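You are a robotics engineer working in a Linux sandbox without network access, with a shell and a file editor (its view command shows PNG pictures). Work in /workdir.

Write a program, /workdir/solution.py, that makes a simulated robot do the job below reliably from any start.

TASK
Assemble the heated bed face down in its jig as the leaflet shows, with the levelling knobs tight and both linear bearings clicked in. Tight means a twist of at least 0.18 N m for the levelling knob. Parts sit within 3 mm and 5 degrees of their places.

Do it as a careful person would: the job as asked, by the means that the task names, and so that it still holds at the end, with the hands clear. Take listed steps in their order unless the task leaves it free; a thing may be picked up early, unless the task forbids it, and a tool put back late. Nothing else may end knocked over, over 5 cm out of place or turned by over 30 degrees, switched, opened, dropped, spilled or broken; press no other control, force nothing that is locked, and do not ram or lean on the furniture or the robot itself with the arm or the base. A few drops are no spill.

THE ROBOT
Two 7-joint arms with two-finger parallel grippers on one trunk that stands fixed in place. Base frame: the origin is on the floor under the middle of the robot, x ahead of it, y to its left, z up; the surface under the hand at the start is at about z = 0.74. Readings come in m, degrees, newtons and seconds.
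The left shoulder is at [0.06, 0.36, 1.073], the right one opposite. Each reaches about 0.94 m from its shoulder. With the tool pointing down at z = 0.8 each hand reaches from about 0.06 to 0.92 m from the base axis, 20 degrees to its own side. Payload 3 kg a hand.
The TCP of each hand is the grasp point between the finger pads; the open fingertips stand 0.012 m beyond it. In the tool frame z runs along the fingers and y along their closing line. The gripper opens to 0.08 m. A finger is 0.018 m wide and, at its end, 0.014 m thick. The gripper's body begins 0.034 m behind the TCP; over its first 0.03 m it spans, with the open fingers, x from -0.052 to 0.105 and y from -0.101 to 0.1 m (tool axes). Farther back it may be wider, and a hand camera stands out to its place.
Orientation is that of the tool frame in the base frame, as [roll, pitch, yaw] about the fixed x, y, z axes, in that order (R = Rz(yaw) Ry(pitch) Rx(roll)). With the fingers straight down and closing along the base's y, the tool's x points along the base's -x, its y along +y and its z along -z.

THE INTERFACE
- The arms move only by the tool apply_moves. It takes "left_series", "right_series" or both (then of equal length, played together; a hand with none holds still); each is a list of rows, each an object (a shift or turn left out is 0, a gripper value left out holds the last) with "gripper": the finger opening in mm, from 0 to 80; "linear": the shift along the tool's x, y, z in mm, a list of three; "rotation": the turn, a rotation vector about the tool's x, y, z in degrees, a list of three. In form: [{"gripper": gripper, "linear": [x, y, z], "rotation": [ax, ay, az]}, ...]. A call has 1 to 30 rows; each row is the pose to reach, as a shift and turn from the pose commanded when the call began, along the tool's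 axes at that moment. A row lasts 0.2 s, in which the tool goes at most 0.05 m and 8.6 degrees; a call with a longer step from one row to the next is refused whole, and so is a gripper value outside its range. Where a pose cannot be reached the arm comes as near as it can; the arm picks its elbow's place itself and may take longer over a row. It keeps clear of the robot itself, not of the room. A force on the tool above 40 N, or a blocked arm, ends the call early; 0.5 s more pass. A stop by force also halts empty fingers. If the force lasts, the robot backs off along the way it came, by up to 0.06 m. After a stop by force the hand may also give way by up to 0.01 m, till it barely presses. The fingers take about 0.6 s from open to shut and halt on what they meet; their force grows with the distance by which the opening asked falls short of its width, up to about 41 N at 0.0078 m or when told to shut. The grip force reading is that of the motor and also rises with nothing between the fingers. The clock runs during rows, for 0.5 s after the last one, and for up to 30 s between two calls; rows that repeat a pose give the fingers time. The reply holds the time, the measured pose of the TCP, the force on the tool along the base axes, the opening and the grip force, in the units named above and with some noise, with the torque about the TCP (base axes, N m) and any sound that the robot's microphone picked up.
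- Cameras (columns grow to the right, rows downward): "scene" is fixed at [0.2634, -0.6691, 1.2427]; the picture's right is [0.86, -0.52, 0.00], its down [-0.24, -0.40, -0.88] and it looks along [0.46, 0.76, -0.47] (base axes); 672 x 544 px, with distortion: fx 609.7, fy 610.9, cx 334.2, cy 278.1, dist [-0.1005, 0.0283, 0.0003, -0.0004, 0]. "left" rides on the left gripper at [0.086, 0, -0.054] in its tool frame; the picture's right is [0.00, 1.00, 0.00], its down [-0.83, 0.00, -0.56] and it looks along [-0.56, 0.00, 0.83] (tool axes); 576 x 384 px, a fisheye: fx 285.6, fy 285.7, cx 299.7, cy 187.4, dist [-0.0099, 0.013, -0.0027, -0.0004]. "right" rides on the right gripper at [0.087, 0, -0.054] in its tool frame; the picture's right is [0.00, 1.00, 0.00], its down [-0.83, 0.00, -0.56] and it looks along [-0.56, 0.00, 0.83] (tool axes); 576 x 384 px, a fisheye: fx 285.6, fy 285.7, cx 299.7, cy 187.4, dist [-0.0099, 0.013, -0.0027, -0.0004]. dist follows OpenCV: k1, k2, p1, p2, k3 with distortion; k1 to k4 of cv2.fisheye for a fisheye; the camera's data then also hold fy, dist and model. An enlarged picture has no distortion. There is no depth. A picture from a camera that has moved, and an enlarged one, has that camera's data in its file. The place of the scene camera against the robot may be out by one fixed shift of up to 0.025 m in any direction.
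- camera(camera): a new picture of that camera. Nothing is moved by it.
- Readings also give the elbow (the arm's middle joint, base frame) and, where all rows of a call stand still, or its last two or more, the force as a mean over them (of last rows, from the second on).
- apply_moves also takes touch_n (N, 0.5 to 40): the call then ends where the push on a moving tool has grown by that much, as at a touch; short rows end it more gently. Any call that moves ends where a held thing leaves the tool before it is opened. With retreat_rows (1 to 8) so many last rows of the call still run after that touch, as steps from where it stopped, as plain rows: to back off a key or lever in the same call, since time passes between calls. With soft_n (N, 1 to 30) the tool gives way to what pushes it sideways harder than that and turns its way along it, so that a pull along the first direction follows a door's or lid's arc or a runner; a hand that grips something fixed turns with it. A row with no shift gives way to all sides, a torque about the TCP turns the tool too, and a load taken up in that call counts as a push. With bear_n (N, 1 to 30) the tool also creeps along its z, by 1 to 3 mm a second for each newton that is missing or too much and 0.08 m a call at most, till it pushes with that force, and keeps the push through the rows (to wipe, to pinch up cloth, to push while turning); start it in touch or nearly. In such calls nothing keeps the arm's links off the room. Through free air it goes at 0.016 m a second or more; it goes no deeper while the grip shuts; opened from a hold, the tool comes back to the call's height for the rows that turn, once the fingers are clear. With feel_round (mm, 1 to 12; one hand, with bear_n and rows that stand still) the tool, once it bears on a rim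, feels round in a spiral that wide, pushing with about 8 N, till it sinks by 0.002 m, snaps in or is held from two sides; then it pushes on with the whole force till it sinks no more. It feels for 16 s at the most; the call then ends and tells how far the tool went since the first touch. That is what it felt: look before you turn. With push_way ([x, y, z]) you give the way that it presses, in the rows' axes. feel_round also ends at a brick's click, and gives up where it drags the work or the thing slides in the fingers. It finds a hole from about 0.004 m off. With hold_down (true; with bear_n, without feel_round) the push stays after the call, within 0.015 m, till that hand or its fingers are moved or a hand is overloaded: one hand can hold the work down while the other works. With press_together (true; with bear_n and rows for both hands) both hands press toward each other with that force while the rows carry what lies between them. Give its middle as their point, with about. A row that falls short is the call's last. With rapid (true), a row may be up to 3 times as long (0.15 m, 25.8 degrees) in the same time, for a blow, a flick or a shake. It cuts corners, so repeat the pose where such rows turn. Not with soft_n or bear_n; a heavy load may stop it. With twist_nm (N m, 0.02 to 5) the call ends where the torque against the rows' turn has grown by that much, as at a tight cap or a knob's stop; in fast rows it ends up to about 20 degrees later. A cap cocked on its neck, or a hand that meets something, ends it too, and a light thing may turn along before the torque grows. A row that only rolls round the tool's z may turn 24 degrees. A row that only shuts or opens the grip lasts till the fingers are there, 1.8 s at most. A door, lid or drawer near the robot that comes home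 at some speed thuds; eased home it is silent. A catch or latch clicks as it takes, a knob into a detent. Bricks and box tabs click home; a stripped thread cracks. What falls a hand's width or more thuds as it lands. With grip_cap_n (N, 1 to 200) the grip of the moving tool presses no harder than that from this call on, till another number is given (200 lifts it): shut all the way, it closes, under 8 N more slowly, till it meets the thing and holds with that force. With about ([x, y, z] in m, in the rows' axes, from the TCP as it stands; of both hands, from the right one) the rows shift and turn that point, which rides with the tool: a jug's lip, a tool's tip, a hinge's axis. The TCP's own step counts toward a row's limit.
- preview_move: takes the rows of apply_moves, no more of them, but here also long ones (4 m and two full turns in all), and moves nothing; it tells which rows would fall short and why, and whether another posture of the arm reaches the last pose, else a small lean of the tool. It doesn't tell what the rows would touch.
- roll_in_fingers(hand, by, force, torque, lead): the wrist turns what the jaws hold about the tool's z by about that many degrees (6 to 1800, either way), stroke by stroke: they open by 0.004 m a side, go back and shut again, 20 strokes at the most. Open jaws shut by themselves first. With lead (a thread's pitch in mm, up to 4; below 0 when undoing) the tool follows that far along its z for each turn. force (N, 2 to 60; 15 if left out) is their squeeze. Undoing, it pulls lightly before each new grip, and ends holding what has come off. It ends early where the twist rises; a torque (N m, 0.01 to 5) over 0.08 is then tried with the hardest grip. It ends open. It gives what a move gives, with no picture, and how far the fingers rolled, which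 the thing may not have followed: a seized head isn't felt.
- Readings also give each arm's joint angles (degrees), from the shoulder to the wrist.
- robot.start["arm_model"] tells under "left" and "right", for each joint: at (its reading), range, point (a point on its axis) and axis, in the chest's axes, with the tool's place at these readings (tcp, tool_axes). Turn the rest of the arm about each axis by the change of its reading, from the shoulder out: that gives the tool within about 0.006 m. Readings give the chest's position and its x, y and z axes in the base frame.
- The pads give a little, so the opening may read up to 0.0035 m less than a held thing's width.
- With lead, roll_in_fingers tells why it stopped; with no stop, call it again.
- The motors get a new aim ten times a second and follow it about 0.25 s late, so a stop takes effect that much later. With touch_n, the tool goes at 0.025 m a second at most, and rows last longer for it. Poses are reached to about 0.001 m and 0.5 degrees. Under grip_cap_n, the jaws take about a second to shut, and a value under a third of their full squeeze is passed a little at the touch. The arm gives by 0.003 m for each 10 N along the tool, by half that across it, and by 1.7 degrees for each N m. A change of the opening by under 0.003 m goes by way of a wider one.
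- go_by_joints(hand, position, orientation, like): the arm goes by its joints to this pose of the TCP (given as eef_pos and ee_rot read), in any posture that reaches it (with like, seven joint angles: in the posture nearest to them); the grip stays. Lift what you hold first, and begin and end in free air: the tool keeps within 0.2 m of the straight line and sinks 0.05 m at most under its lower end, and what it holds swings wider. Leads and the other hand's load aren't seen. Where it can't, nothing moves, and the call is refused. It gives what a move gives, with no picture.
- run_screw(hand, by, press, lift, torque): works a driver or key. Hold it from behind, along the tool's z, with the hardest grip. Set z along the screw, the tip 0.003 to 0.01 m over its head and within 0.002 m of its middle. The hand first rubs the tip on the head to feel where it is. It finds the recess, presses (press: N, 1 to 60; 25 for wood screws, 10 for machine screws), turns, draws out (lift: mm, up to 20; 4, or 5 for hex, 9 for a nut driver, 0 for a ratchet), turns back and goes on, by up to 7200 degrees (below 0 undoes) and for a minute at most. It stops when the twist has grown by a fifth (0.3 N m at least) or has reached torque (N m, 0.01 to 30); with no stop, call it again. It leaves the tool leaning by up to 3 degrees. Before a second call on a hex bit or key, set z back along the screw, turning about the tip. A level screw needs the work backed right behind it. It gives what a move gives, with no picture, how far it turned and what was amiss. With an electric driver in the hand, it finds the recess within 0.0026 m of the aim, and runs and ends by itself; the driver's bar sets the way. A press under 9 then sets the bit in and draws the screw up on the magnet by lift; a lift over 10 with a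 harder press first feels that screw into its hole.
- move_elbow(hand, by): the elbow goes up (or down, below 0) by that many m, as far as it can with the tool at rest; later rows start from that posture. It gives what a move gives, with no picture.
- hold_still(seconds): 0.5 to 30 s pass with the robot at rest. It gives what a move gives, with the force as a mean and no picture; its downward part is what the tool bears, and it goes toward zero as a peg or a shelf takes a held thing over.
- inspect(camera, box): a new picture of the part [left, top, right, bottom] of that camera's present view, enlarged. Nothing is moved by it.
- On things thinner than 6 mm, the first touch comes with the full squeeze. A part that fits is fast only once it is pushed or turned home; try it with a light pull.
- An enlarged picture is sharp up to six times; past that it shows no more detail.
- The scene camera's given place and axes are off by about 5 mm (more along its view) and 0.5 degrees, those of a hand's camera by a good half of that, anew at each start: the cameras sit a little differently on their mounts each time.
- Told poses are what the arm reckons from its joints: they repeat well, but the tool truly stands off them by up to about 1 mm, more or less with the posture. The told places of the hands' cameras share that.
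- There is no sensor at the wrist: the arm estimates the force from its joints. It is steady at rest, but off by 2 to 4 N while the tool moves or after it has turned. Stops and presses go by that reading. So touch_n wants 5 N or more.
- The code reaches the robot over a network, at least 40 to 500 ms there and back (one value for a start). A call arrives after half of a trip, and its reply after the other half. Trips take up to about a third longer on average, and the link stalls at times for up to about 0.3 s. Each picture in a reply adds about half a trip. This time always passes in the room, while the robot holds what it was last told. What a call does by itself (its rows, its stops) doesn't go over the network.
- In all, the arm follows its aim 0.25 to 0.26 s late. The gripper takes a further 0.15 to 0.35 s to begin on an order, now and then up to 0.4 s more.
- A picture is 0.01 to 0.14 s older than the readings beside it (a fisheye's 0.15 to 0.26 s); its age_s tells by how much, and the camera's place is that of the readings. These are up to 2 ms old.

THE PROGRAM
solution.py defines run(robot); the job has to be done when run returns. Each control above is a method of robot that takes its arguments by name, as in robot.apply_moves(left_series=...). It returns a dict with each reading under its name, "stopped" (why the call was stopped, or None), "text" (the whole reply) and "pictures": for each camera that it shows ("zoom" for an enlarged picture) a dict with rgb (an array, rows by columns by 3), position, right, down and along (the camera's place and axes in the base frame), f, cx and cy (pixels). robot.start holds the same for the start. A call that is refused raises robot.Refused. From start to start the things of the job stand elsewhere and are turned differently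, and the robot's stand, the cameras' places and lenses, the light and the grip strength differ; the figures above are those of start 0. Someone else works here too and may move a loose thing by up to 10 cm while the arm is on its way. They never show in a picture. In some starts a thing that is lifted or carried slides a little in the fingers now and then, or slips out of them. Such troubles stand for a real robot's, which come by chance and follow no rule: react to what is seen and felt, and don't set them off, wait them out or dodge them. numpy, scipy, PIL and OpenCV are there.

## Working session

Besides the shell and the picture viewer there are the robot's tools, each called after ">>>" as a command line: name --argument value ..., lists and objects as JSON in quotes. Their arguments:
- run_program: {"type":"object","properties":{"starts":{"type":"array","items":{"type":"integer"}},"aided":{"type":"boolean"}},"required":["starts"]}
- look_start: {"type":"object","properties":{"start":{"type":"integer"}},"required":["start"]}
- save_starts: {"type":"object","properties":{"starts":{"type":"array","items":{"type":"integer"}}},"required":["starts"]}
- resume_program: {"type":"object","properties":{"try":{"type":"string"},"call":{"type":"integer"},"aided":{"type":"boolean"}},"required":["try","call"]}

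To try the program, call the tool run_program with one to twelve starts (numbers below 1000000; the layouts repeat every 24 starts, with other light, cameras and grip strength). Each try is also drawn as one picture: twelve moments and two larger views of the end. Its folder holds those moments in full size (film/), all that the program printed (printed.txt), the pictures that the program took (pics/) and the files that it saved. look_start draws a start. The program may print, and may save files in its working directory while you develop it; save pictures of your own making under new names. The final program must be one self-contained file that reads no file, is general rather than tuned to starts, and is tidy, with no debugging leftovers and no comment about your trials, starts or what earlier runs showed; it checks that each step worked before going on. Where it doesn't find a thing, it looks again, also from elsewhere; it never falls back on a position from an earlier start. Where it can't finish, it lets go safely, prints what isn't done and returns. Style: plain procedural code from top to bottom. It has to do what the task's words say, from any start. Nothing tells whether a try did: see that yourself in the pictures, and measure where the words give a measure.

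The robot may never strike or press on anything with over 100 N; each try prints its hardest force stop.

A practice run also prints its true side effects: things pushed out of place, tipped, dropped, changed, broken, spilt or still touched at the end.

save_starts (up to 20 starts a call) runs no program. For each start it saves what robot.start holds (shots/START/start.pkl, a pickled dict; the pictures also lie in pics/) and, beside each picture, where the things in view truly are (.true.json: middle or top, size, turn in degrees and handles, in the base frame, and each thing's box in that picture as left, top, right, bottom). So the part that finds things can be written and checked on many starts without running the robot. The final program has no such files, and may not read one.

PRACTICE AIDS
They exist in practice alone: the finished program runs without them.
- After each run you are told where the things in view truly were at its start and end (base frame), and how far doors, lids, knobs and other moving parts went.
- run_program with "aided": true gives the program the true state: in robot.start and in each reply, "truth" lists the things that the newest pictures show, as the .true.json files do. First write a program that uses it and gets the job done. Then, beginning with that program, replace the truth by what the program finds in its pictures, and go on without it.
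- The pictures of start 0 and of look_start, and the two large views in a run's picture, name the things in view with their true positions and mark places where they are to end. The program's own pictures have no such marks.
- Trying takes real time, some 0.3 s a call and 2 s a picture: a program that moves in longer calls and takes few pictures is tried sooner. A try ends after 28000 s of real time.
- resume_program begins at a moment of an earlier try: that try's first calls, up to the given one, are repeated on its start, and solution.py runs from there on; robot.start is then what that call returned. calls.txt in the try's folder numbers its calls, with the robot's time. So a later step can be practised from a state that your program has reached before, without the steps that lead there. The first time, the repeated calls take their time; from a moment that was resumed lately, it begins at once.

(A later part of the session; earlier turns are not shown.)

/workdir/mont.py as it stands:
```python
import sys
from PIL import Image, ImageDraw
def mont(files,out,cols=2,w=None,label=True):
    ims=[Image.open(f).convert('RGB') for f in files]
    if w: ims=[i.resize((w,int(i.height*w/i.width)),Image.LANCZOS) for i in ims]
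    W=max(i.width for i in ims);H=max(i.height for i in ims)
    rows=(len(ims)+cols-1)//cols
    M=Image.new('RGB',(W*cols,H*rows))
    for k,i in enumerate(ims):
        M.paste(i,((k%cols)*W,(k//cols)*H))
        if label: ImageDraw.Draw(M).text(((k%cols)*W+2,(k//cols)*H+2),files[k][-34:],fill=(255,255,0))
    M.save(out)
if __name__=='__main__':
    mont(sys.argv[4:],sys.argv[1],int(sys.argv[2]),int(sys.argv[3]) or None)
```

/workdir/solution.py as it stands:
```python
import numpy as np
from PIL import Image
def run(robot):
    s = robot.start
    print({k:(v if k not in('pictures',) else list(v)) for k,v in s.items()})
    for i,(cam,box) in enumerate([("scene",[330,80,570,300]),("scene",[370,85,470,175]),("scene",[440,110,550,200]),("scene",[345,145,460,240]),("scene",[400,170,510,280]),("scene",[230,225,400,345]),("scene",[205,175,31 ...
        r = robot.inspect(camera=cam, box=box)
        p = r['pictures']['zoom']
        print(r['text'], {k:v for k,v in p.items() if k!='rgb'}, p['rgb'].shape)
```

View /workdir/tmp/a.png

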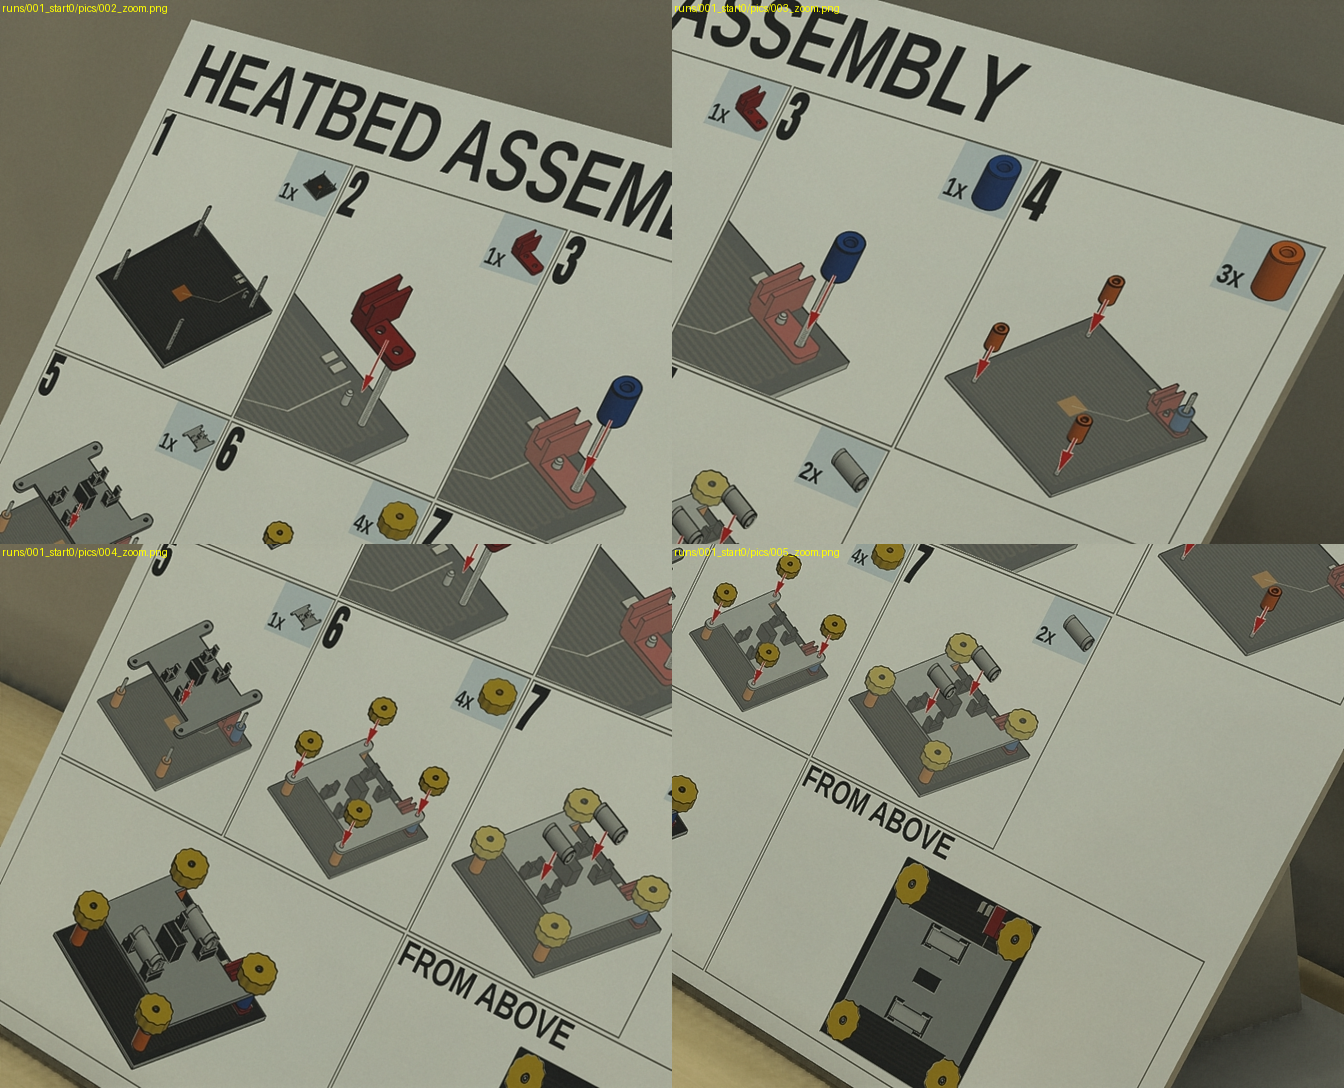

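View /workdir/tmp/b.png

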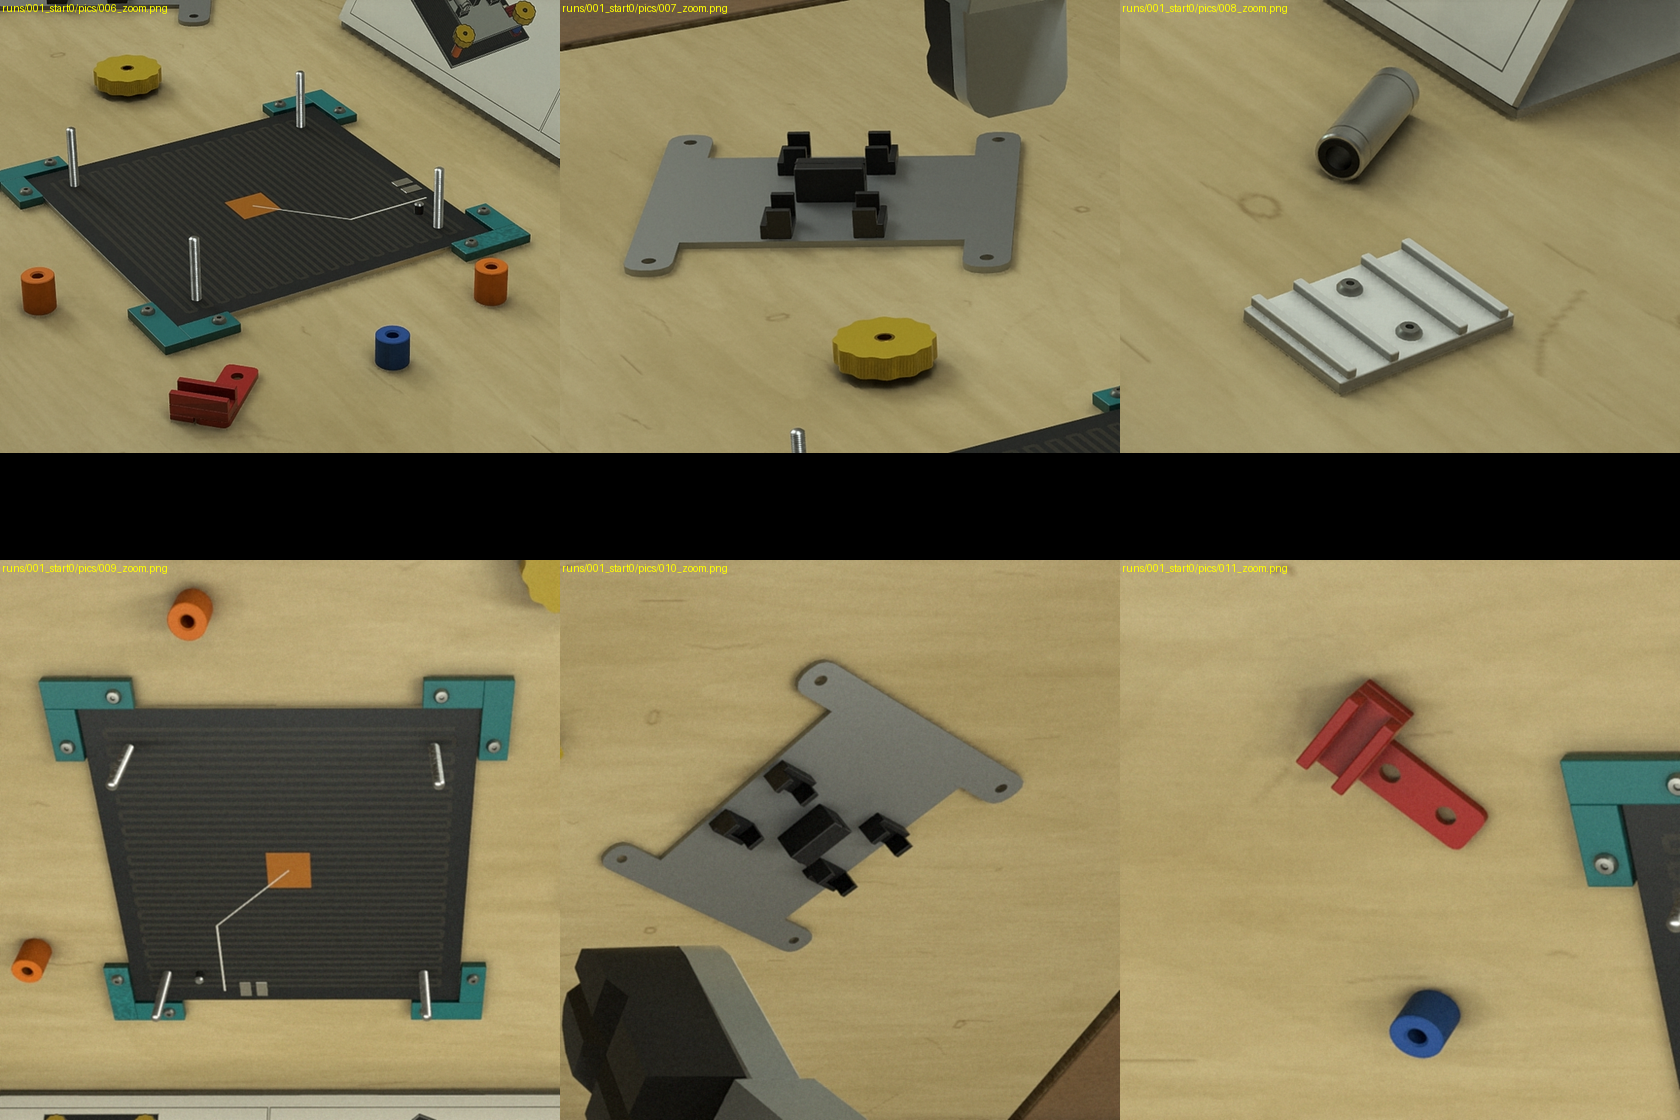

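```bash
cd /workdir && ls shots/1/pics; python3 mont.py tmp/a.png 3 640 shots/{1,2,3,4,5,6,7,8,9}/pics/000_scene.png; python3 mont.py tmp/b.png 3 576 shots/{1,2,3,4,5,6}/pics/000_{left,right}.png; cat > tr.py <<'EOF'
import json,glob,pickle,sys
def truth(s):
    out=[]
    for c in ('scene','left','right'):
        for t in json.load(open(f'shots/{s}/pics/000_{c}.true.json'))['things']:
            if not any(o['name']==t['name'] and o.get('centre')==t.get('centre') for o in out): out.append(t)
    return out
if __name__=='__main__':
  for s in sys.argv[1:]:
    st=pickle.load(open(f'shots/{s}/start.pkl','rb'))
    print(s, st['left_eef_pos'],st['right_eef_pos'],st['chest position'],st['pictures']['scene']['position'])
    print('   ','; '.join(f"{t['name'].replace('silicone ','').replace('levelling ','').replace('linear ','')} {t['centre'][0]:.2f},{t['centre'][1]:.2f},{t['foot_top_z'][0]:.3f} {t['yaw']:.0f}"+(f" tilt{t['tilt']}" if t['tilt'] else '') for t in truth(s)))
EOF
python3 tr.py 0 1 2 3 4 5 6 7 8 9 10 11
```

```text
000_left.json
000_left.png
000_left.true.json
000_right.json
000_right.png
000_right.true.json
000_scene.json
000_scene.png
000_scene.true.json
0 [0.5251, 0.1758, 1.0475] [0.4759, -0.2128, 1.0805] [0.0, -0.0001, 1.0729] [ 0.2634 -0.6691  1.2427]
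    cable guide 0.60,-0.01,0.740 43; short spacer 0.69,-0.02,0.740 -110; spacer 0.57,0.11,0.740 -81; spacer 0.76,0.00,0.740 66; spacer 0.67,-0.14,0.740 145; bed carriage 0.77,0.48,0.740 150; bearing 0.83,-0.08,0.740 -152; bearing 0.42,-0.13,0.740 171; knob 0.72,0.31,0.740 -54; knob 0.82,-0.26,0.740 -138; knob 0.53,-0.18,0.740 -20; knob 0.55,0.26,0.740 -138; heated bed 0.70,0.14,0.740 -90; pinned planet carrier 0.63,-0.34,0.740 -70; bare stepper motor 0.62,-0.46,0.740 -86
1 [0.4071, 0.0522, 1.0473] [0.4629, -0.453, 0.9951] [-0.0001, -0.0, 1.073] [ 0.0694 -0.7726  1.1282]
    cable guide 0.42,-0.34,0.740 178; short spacer 0.78,0.00,0.740 101; spacer 0.85,-0.31,0.740 3; spacer 0.71,-0.35,0.740 -163; spacer 0.76,-0.20,0.740 138; bed carriage 0.57,0.27,0.740 -59; bearing 0.67,-0.18,0.740 -151; bearing 0.50,-0.06,0.740 -12; knob 0.64,-0.12,0.740 -74; knob 0.52,-0.15,0.740 -132; knob 0.58,-0.25,0.740 157; knob 0.50,0.08,0.740 -33; pinned planet carrier 0.58,-0.45,0.740 -70; bare stepper motor 0.57,-0.56,0.740 -86; ring gear housing 0.71,-0.52,0.740 -78; heated bed 0.66,0.04,0.740 -90
2 [0.5037, 0.2269, 1.0082] [0.498, -0.1791, 1.0717] [0.0002, -0.0, 1.0731] [ 0.4345 -0.085   1.7686]
    cable guide 0.80,0.04,0.740 -20; short spacer 0.69,-0.07,0.740 -74; spacer 0.82,0.12,0.740 135; spacer 0.51,0.14,0.740 125; spacer 0.85,-0.10,0.740 -144; bed carriage 0.69,0.54,0.740 118; bearing 0.77,-0.16,0.740 -152; bearing 0.72,-0.01,0.740 149; knob 0.72,0.05,0.740 88; knob 0.57,-0.04,0.740 -16; knob 0.67,-0.17,0.740 158; knob 0.67,0.34,0.740 11; heated bed 0.70,0.19,0.740 -90; pinned planet carrier 0.63,-0.29,0.740 -70; bare stepper motor 0.62,-0.41,0.740 -86
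3 [0.6168, 0.2323, 0.9859] [0.6005, -0.2237, 1.0118] [0.0001, -0.0, 1.0729] [ 0.3548 -0.722   1.16  ]
    cable guide 0.77,0.03,0.740 57; short spacer 0.58,-0.09,0.740 -69; spacer 0.54,-0.02,0.740 -70; spacer 0.49,-0.07,0.740 178; spacer 0.49,0.14,0.740 178; bed carriage 0.62,0.43,0.740 87; bearing 0.66,0.03,0.740 166; bearing 0.41,0.07,0.740 174; knob 0.60,-0.17,0.740 3; knob 0.88,-0.17,0.740 24; knob 0.80,-0.16,0.740 -169; knob 0.80,0.36,0.740 95; heated bed 0.70,0.19,0.740 -90; pinned planet carrier 0.63,-0.29,0.740 -70; bare stepper motor 0.62,-0.41,0.740 -86; ring gear housing 0.76,-0.37,0.740 -78
4 [0.597, 0.2032, 1.0251] [0.5241, -0.3301, 1.0631] [-0.0001, 0.0001, 1.073] [ 0.3922 -0.1424  1.7753]
    cable guide 0.92,-0.23,0.740 136; short spacer 0.82,0.05,0.740 20; spacer 0.74,-0.16,0.740 -169; spacer 0.51,0.05,0.740 44; spacer 0.77,-0.34,0.740 -99; bed carriage 0.57,0.34,0.740 10; bearing 0.62,-0.06,0.740 -157; bearing 0.52,-0.11,0.740 58; knob 0.55,-0.25,0.740 -164; knob 0.64,-0.15,0.740 -106; knob 0.73,-0.08,0.740 -86; knob 0.78,0.28,0.740 -19; heated bed 0.70,0.09,0.740 -90; pinned planet carrier 0.63,-0.40,0.740 -70; bare stepper motor 0.62,-0.51,0.740 -86; ring gear housing 0.76,-0.47,0.740 -78
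5 [0.5203, 0.2834, 1.077] [0.5591, -0.2577, 1.0305] [0.0, 0.0, 1.0732] [0.3967 0.1773 1.7747]
    cable guide 0.56,-0.02,0.740 -24; short spacer 0.66,-0.04,0.740 9; spacer 0.91,-0.12,0.740 48; spacer 0.59,0.04,0.740 -110; spacer 0.44,0.09,0.740 114; bed carriage 0.51,0.42,0.740 -94; bearing 0.48,0.07,0.740 78; bearing 0.69,-0.17,0.740 -1; knob 0.77,0.02,0.740 -64; knob 0.53,-0.13,0.740 175; knob 0.47,-0.02,0.740 -11; knob 0.76,0.34,0.740 -19; pinned planet carrier 0.58,-0.29,0.740 -70; bare stepper motor 0.57,-0.41,0.740 -86; ring gear housing 0.71,-0.37,0.740 -78; heated bed 0.66,0.19,0.740 -90
6 [0.5811, 0.1652, 0.9956] [0.6281, -0.3016, 1.0566] [-0.0, 0.0001, 1.0731] [ 0.3146 -0.0023  1.754 ]
    cable guide 0.87,-0.18,0.740 22; short spacer 0.41,-0.04,0.740 -120; spacer 0.50,0.09,0.740 65; spacer 0.68,0.02,0.740 -179; spacer 0.68,-0.27,0.740 -28; bed carriage 0.55,0.40,0.740 48; bearing 0.67,-0.10,0.740 -130; bearing 0.75,-0.04,0.740 115; knob 0.50,0.03,0.740 -32; knob 0.60,-0.11,0.740 -157; knob 0.60,-0.25,0.740 137; knob 0.73,0.30,0.740 -143; heated bed 0.66,0.14,0.740 -90; pinned planet carrier 0.58,-0.34,0.740 -70; ring gear housing 0.71,-0.42,0.740 -78; bare stepper motor 0.57,-0.46,0.740 -86
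7 [0.6133, 0.1555, 0.9929] [0.6477, -0.2585, 1.0195] [0.0, -0.0, 1.0731] [0.3044 0.0038 1.82  ]
    cable guide 0.73,-0.09,0.740 23; short spacer 0.67,-0.08,0.740 123; spacer 0.45,-0.07,0.740 -128; spacer 0.81,0.02,0.740 121; spacer 0.84,-0.27,0.740 -77; bed carriage 0.60,0.42,0.740 149; bearing 0.53,-0.17,0.740 -145; bearing 0.48,-0.28,0.740 79; knob 0.61,-0.21,0.740 135; knob 0.51,-0.02,0.740 -20; knob 0.59,-0.06,0.740 -115; knob 0.46,0.14,0.740 134; heated bed 0.66,0.09,0.740 -90; pinned planet carrier 0.58,-0.40,0.740 -70; ring gear housing 0.71,-0.47,0.740 -78; leaflet 0.93,0.07,0.740 -90
8 [0.5999, 0.1515, 1.0124] [0.5936, -0.2462, 1.0253] [-0.0001, 0.0001, 1.0731] [ 0.4056 -0.691   1.0429]
    cable guide 0.56,-0.12,0.740 66; short spacer 0.61,-0.21,0.740 54; spacer 0.83,0.19,0.740 157; spacer 0.73,-0.23,0.740 14; spacer 0.57,0.16,0.740 -5; bed carriage 0.60,0.46,0.740 100; bearing 0.73,0.00,0.740 -171; bearing 0.68,-0.12,0.740 -22; knob 0.50,0.08,0.740 166; knob 0.66,-0.06,0.740 63; knob 0.56,-0.04,0.740 4; knob 0.75,0.38,0.740 -51; pinned planet carrier 0.63,-0.29,0.740 -70; heated bed 0.70,0.19,0.740 -90; bare stepper motor 0.62,-0.41,0.740 -86; ring gear housing 0.76,-0.37,0.740 -78
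9 [0.5912, 0.2274, 1.0341] [0.4993, -0.1894, 0.9846] [-0.0, -0.0001, 1.073] [ 0.5303 -0.5161  1.402 ]
    cable guide 0.81,0.04,0.740 -69; short spacer 0.60,0.18,0.740 -3; spacer 0.60,0.09,0.740 -82; spacer 0.83,-0.15,0.740 15; spacer 0.87,-0.13,0.740 78; bed carriage 0.71,0.51,0.740 -138; bearing 0.67,-0.12,0.740 -166; bearing 0.74,0.04,0.740 87; knob 0.57,0.23,0.740 28; knob 0.60,-0.04,0.740 149; knob 0.66,0.04,0.740 122; knob 0.89,0.50,0.740 -135; pinned planet carrier 0.68,-0.24,0.740 -70; bare stepper motor 0.67,-0.35,0.740 -86; heated bed 0.76,0.24,0.740 -90; ring gear housing 0.81,-0.32,0.740 -78
10 [0.6491, 0.2356, 1.0191] [0.5649, -0.2108, 1.0022] [0.0, -0.0001, 1.0731] [0.301  0.3119 2.1487]
    cable guide 0.68,-0.17,0.740 157; short spacer 0.49,-0.16,0.740 26; spacer 0.83,-0.21,0.740 -146; spacer 0.81,-0.03,0.740 -81; spacer 0.68,-0.03,0.740 -111; bed carriage 0.53,0.44,0.740 92; bearing 0.49,0.09,0.740 75; bearing 0.78,0.02,0.740 -144; knob 0.70,0.35,0.740 -5; knob 0.55,-0.02,0.740 -54; knob 0.63,-0.10,0.740 17; knob 0.76,0.35,0.740 8; pinned planet carrier 0.63,-0.29,0.740 -70; heated bed 0.70,0.19,0.740 -90; bare stepper motor 0.62,-0.41,0.740 -86; ring gear housing 0.76,-0.37,0.740 -78
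11 [0.6177, 0.2754, 0.989] [0.6473, -0.1995, 1.0286] [-0.0001, -0.0, 1.073] [0.0764 0.7688 1.3304]
    cable guide 0.54,0.20,0.740 50; short spacer 0.83,-0.05,0.740 -11; spacer 0.76,-0.12,0.740 156; spacer 0.66,-0.18,0.740 -165; spacer 0.73,0.10,0.740 -107; bed carriage 0.62,0.49,0.740 29; bearing 0.66,-0.02,0.740 -141; bearing 0.68,0.05,0.740 -92; knob 0.77,0.04,0.740 -32; knob 0.50,-0.04,0.740 18; knob 0.65,-0.12,0.740 43; knob 0.79,0.39,0.740 -9; heated bed 0.70,0.24,0.740 -90; pinned planet carrier 0.63,-0.24,0.740 -70; bare stepper motor 0.62,-0.35,0.740 -86; ring gear housing 0.76,-0.32,0.740 -78
```

View /workdir/tmp/a.png

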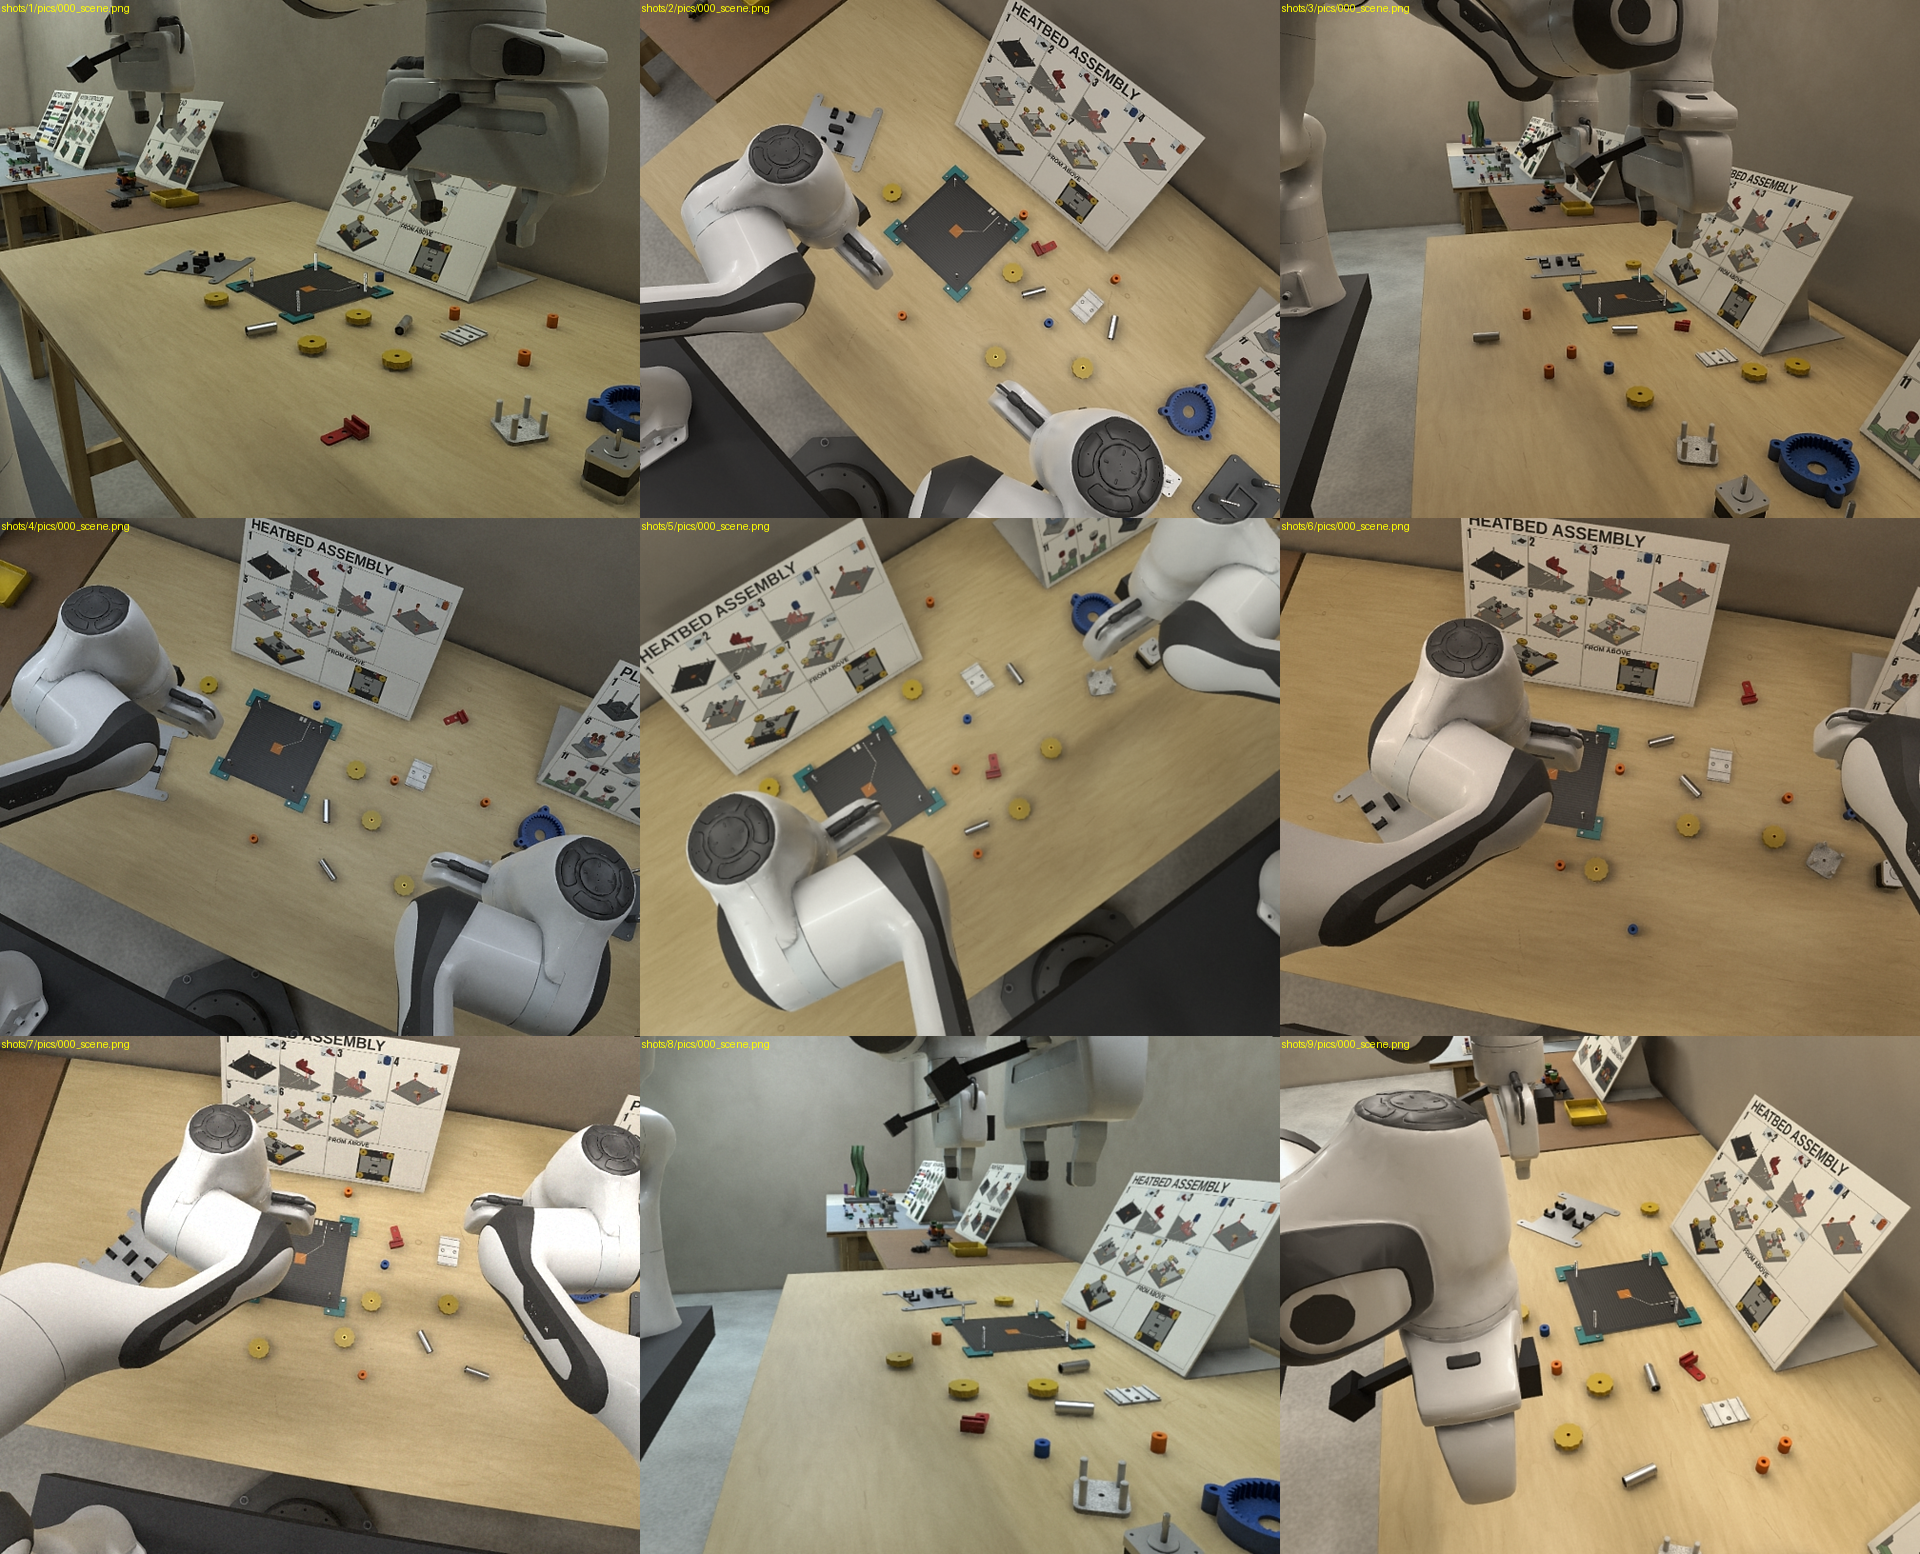

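View /workdir/tmp/b.png

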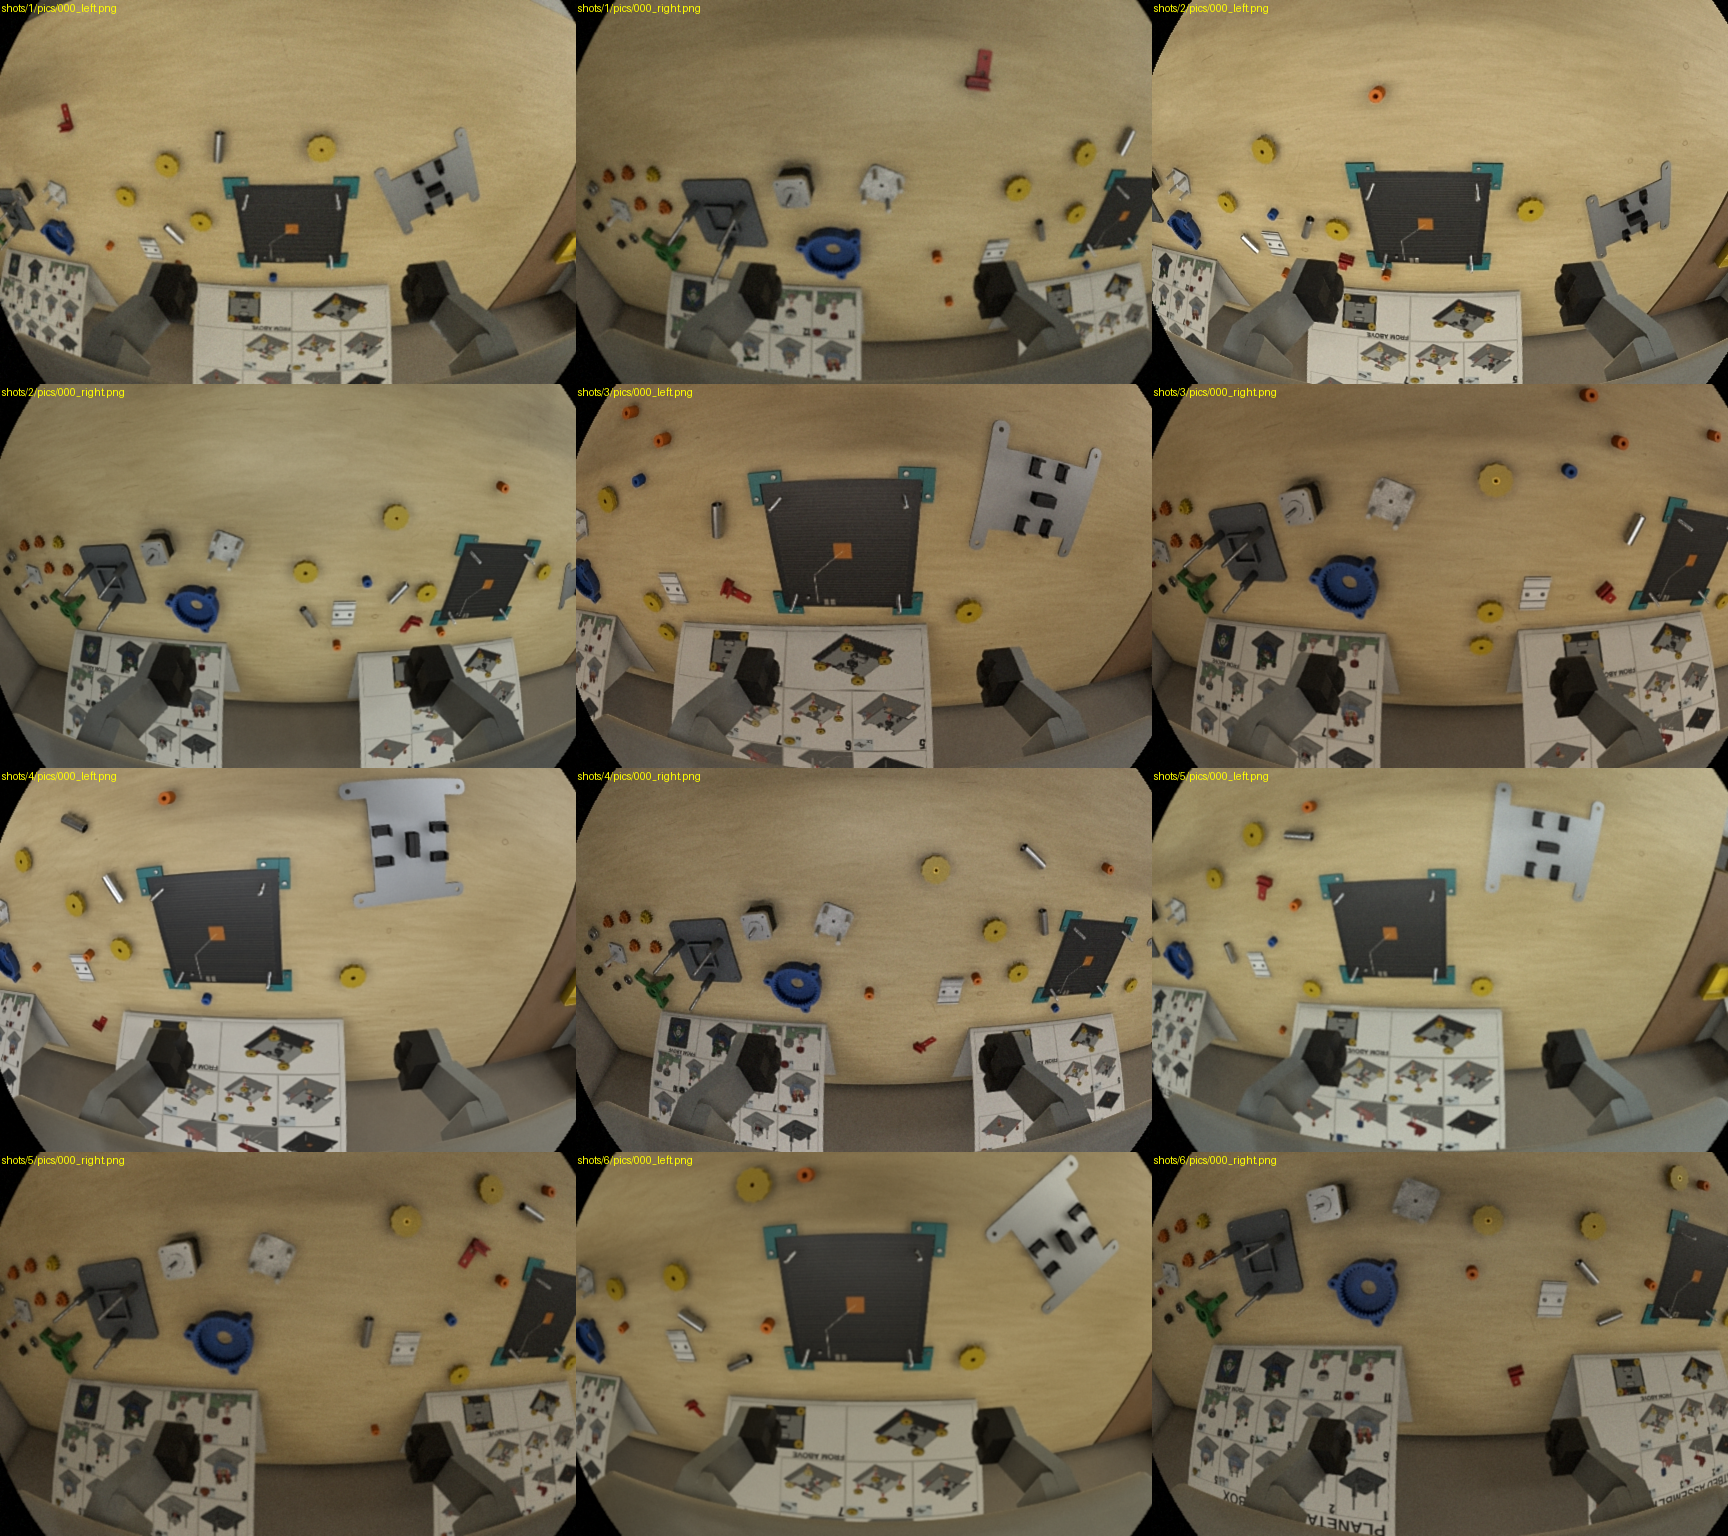

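```bash
cd /workdir && mkdir -p dev && cat > dev/lib0.py <<'EOF'
import pickle, time
import numpy as np, cv2
from scipy.spatial.transform import Rotation as Rot
np.set_printoptions(precision=4, suppress=True, linewidth=200)
S = {}
LOG = []
def call(robot, name, **kw):
    r = getattr(robot, name)(**kw)
    S.update({k: v for k, v in r.items()})
    return r
def pose(hand):
    return np.array(S[hand+'_eef_pos']), Rot.from_euler('xyz', S[hand+'_ee_rot'], degrees=True).as_matrix()
def down(yaw, tilt=0.0):
    return (Rot.from_euler('z', yaw, degrees=True) * Rot.from_euler('y', 180 - tilt, degrees=True)).as_matrix()
def rows_to(hand, p, R, grip=None, step=0.04, turn=8.0, hold=0):
    p0, R0 = pose(hand)
    d = R0.T @ (np.array(p) - p0); w = Rot.from_matrix(R0.T @ R).as_rotvec(degrees=True)
    n = int(max(1, np.ceil(np.linalg.norm(d)/step), np.ceil(np.linalg.norm(w)/turn)))
    rows = [dict(linear=(d*1000*k/n).tolist(), rotation=(w*k/n).tolist()) for k in list(range(1, n+1))+[n]*hold]
    if grip is not None:
        for r in rows: r['gripper'] = grip
    return rows
def move(robot, hand, p, R, grip=None, step=0.04, hold=0, **kw):
    while True:
        rows = rows_to(hand, p, R, grip, step, hold=hold)
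        r = call(robot, 'apply_moves', **{hand+'_series': rows[:30]}, **kw)
        if len(rows) <= 30 or r['stopped']: return r
def err(hand, p, R):
    p0, R0 = pose(hand)
    return (p0-np.array(p))*1000, Rot.from_matrix(R0 @ R.T).as_rotvec(degrees=True)
def grip(robot, hand, g, **kw):
    return call(robot, 'apply_moves', **{hand+'_series': [dict(gripper=g)]}, **kw)
MOUNT = {}
def init(robot):
    S.update(robot.start)
    for h in ('left', 'right'):
        pic = robot.start['pictures'].get(h) or call(robot, 'camera', camera=h)['pictures'][h]
        p, R = pose(h)
        MOUNT[h] = (R.T @ (pic['position']-p), R.T @ np.array([pic['right'], pic['down'], pic['along']]).T, pic)
def fish(hand, X):
    p, R = pose(hand); t, A, pic = MOUNT[hand]
    c = ((np.atleast_2d(X)-p) @ R - t) @ A
    r = np.hypot(c[:, 0], c[:, 1]); th = np.arctan2(r, c[:, 2]); k = pic['dist']
    d = th*(1+k[0]*th**2+k[1]*th**4+k[2]*th**6+k[3]*th**8)/np.maximum(r, 1e-9)
    return np.c_[pic['cx']+pic['f']*d*c[:, 0], pic['cy']+pic['fy']*d*c[:, 1]], np.linalg.norm(c, axis=1)
def keep(tag, hand, pic):
    LOG.append(dict(tag=tag, hand=hand, pic=dict(pic), S={k: v for k, v in S.items() if k not in ('pictures', 'text')}))
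def shot(robot, hand, tag, box=None):
    if box is None:
        r = call(robot, 'camera', camera=hand); pic = r['pictures'][hand]
    else:
        r = call(robot, 'inspect', camera=hand, box=[int(b) for b in box]); pic = r['pictures']['zoom']
    keep(tag, hand, pic)
    return pic
def zoom(robot, hand, X, rad, tag):
    uv, d = fish(hand, X); u, v = uv[0]; h = max(40, 286*rad/d[0])
    return shot(robot, hand, tag, [max(0, u-h), max(0, v-h), min(576, u+h), min(384, v+h)])
def save():
    pickle.dump(LOG, open('log.pkl', 'wb'))
def brief(hand):
    return f"t={S['clock']} pos={S[hand+'_eef_pos']} rot={S[hand+'_ee_rot']} F={S[hand+'_force']} T={S[hand+'_ft_torque']} gap={S[hand+'_finger_gap']} ff={S[hand+'_finger_force']} q={S[hand+'_joint angles']} stop={S['stopped']}"
def extra(r):
    return ' | '.join(l for l in r['text'].split('\n') if not l.startswith(('left_', 'right_', 'chest', 'clock')))
EOF
cat > dev/e1.py <<'EOF'
def run(robot):
    init(robot)
    H='left'
    bed=np.array([0.705,0.14,0.743])
    t0=time.time()
    r=move(robot,H,[0.45,0.35,0.85],down(0))
    print(r['text'], list(r), list(r['pictures']), time.time()-t0)
    print(err(H,[0.45,0.35,0.85],down(0)))
    for g in (80,40,0):
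        grip(robot,H,g); print(brief(H))
        shot(robot,H,f'fing{g}')
        p,R=pose(H)
        for sgn in ((-1,1) if g else (0,)):
            zoom(robot,H,p+R@[0,sgn*(g/2000+0.008),-0.008],0.028,f'fingz{g}_{sgn}')
    r=call(robot,'camera',camera=H); print(list(r), r['text'])
    grip(robot,H,80)
    def view(X,yaw,h,back,rad,tag,tilt=0):
        R=down(yaw,tilt); p=np.array(X)+R@[back,0,-h]
        move(robot,H,p,R,hold=1); print(tag,err(H,p,R),S['clock'],S[H+'_joint angles'])
        zoom(robot,H,X,rad,tag)
    for yaw in (0,70,140,-70):
        view(bed,yaw,0.15,0.0,0.13,f'bed{yaw}')
        zoom(robot,H,bed,0.02,f'sq{yaw}')
        for k,(a,b) in enumerate([(1,-1),(1,1),(-1,1),(-1,-1)]):
            try: zoom(robot,H,bed+[a*.07,b*.07,0.012],0.035,f'screw{k}_{yaw}')
            except robot.Refused as e: print(e)
    view([0.548,0.261,0.75],0,0.04,-0.04,0.028,'knobA')
    view([0.548,0.261,0.75],0,0.015,0.03,0.028,'knobB')
    move(robot,H,[0.53,0.2,0.82],down(0))
    view([0.569,0.107,0.75],0,0.05,-0.04,0.018,'spA')
    view([0.569,0.107,0.75],0,0.05,0.03,0.018,'spB')
    move(robot,H,[0.55,0.05,0.82],down(0))
    for yaw in (0,-70,-140,70):
        view([0.605,-0.006,0.747],yaw,0.06,-0.025,0.033,f'guide{yaw}')
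    move(robot,H,[0.6,0.3,0.9],down(0))
    for yaw in (-30,60,150):
        view([0.773,0.482,0.745],yaw,0.15,0.0,0.125,f'car{yaw}')
        zoom(robot,H,[0.773,0.482,0.75],0.05,f'carz{yaw}')
    save()
    print(time.time()-t0)
EOF
cat dev/lib0.py dev/e1.py > solution.py
```

```text
(no output)
```

>>> run_program --starts '[0]' --aided true

```text
start 0: the program ran to its end; ended at 65 s after 70 calls; force stops 0; side effects: none; picture: runs/003_start0/film.png
truly, at the start (base frame, m): cable guide middle [0.605, -0.006, 0.747], turned 43.0 degrees; short silicone spacer middle [0.688, -0.022, 0.747], turned -110.0 degrees; silicone spacer middle [0.569, 0.107, 0.749], turned -81.0 degrees; silicone spacer middle [0.759, 0.001, 0.749], turned 66.0 degrees; silicone spacer middle [0.666, -0.142, 0.749], turned 145.0 degrees; bed carriage middle [0.773, 0.482, 0.749], turned 150.0 degrees; linear bearing middle [0.827, -0.078, 0.747], turned -152.0 degrees; linear bearing middle [0.422, -0.133, 0.747], turned 171.0 degrees; levelling knob middle [0.717, 0.314, 0.747], turned -54.0 degrees; levelling knob middle [0.821, -0.263, 0.747], turned -138.0 degrees; levelling knob middle [0.534, -0.181, 0.747], turned -20.0 degrees; levelling knob middle [0.548, 0.261, 0.747], turned -138.0 degrees; heated bed middle [0.705, 0.14, 0.758], turned -90.0 degrees; pinned planet carrier middle [0.63, -0.345, 0.755], turned -70.0 degrees; bare stepper motor middle [0.62, -0.455, 0.771], turned -86.0 degrees
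truly, at the end (base frame, m): cable guide middle [0.605, -0.006, 0.747], turned 43.0 degrees; short silicone spacer middle [0.688, -0.022, 0.747], turned -110.0 degrees; silicone spacer middle [0.569, 0.107, 0.749], turned -81.0 degrees; silicone spacer middle [0.759, 0.001, 0.749], turned 66.0 degrees; silicone spacer middle [0.666, -0.142, 0.749], turned 145.0 degrees; bed carriage middle [0.773, 0.482, 0.749], turned 150.0 degrees; linear bearing middle [0.827, -0.078, 0.747], turned -152.0 degrees; linear bearing middle [0.422, -0.133, 0.747], turned 171.0 degrees; levelling knob middle [0.717, 0.314, 0.747], turned -54.0 degrees; levelling knob middle [0.821, -0.263, 0.747], turned -138.0 degrees; levelling knob middle [0.534, -0.181, 0.747], turned -20.0 degrees; levelling knob middle [0.548, 0.261, 0.747], turned -138.0 degrees; heated bed middle [0.705, 0.14, 0.758], turned -90.0 degrees; pinned planet carrier middle [0.63, -0.345, 0.755], turned -70.0 degrees; leaflet middle [0.969, 0.12, 0.873], turned -90.0 degrees; bare stepper motor middle [0.62, -0.455, 0.771], turned -86.0 degrees
084
(array([ 0.2, -0.2,  0.7]), array([-0.1,  0. , -0. ]))
t=3.0 pos=[0.4503, 0.3497, 0.8507] rot=[180.0, 0.0, 180.0] F=[-0.2, 0.6, -0.3] T=[-0.01, -0.01, 0.04] gap=0.0799 ff=0.1 q=[6.5, 1.2, -4.9, 158.0, 0.3, 20.8, 1.3] stop=None
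t=5.8 pos=[0.4503, 0.3497, 0.8507] rot=[180.0, 0.0, -179.9] F=[-0.4, 0.4, 0.5] T=[-0.01, -0.01, 0.03] gap=0.0399 ff=0.1 q=[6.5, 1.2, -4.9, 158.0, 0.3, 20.8, 1.3] stop=None
t=8.3 pos=[0.4503, 0.3497, 0.8507] rot=[180.0, 0.0, -179.9] F=[-0.2, 0.6, 0.5] T=[-0.03, -0.02, 0.03] gap=0.0 ff=31.5 q=[6.5, 1.2, -4.9, 158.0, 0.3, 20.8, 1.3] stop=None
['stopped', 'text', 'taken', 'truth', 'pictures'] taken
bed0 (array([-1.1, -0.5, -0.7]), array([ 0.1   ,  0.1   , -0.0001])) 13.8 [17.8, 34.7, 1.3, 95.9, -1.0, 49.6, 19.5]
bed70 (array([0. , 0. , 0.4]), array([-0.2909, -0.213 , -0.1995])) 18.9 [28.2, 35.1, -10.9, 95.9, 8.4, 49.6, 83.6]
bed140 (array([-1.1, -1.8, -0.9]), array([ 0.1413,  0.0068, -4.5001])) 24.0 [73.6, 85.6, -89.5, 90.3, 85.5, 89.4, 118.8]
bed-70 (array([-1.1, -1.7, -0.8]), array([   0.0415,    0.191 , -154.5   ])) 27.3 [73.6, 85.6, -89.5, 90.3, 85.4, 89.4, 118.8]
knobA (array([-0. ,  0.5,  0.3]), array([ 0.1001,  0.0999, -0.1001])) 34.1 [84.4, 82.6, -77.2, 121.8, 90.2, 75.3, -36.7]
knobB (array([-0.1,  0.1, -0.3]), array([-0. ,  0. , -0.1])) 35.9 [94.2, 81.9, -73.6, 133.7, 95.5, 72.5, -39.3]
spA (array([ 0.8,  0.5, -0.2]), array([-0.0997, -0.1003,  0.3999])) 39.5 [89.3, 82.7, -77.5, 108.2, 86.9, 75.8, -17.4]
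spB (array([-0.1,  0.6,  0. ]), array([-0.1   ,  0.0001, -0.1   ])) 41.3 [101.2, 80.8, -77.7, 121.5, 88.6, 74.7, -19.3]
guide0 (array([ 0.5,  0.4, -0.2]), array([-0.0999,  0.1001, -0.0999])) 44.5 [85.9, 83.0, -76.7, 90.7, 83.0, 76.8, -3.3]
guide-70 (array([-0.2505, -0.3077,  0.1   ]), array([-0.3759, -0.1368, -0.    ])) 47.6 [88.2, 80.9, -74.9, 91.3, 81.3, 74.7, -70.8]
guide-140 (array([-0.0489, -0.3303,  0.2   ]), array([ 0.1533,  0.1284, -0.1   ])) 50.8 [92.1, 76.4, -72.4, 97.9, 78.2, 71.2, -141.7]
guide70 (array([-1.2505, -1.6923,  0.9   ]), array([ 0.2905, -0.0765, 10.5   ])) 55.9 [-26.4, 86.6, 80.5, 97.5, -88.0, 80.4, -208.8]
car-30 (array([-161.4, -466.6,  -87.7]), array([  0.044 ,  -0.3685, 110.4994])) 58.2 [-26.4, 86.6, 80.4, 97.6, -88.1, 80.3, -208.7]
car60 (array([-160.9, -465.8,  -88. ]), array([ 0.1553, -0.1626, 20.4998])) 60.0 [-26.8, 88.2, 81.6, 97.6, -89.5, 81.6, -208.8]
car150 (array([-0.1,  0.1,  0.6]), array([-0.1733,  0.0998,  0.1   ])) 64.3 [-55.3, 75.4, 77.7, 78.0, -72.7, 81.5, -190.1]
97.97264790534973
```

```bash
cd /workdir; ls runs/002*; cat runs/002*/printed.txt
```

```text
ls: cannot access 'runs/002*': No such file or directory
cat: 'runs/002*/printed.txt': No such file or directory
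```

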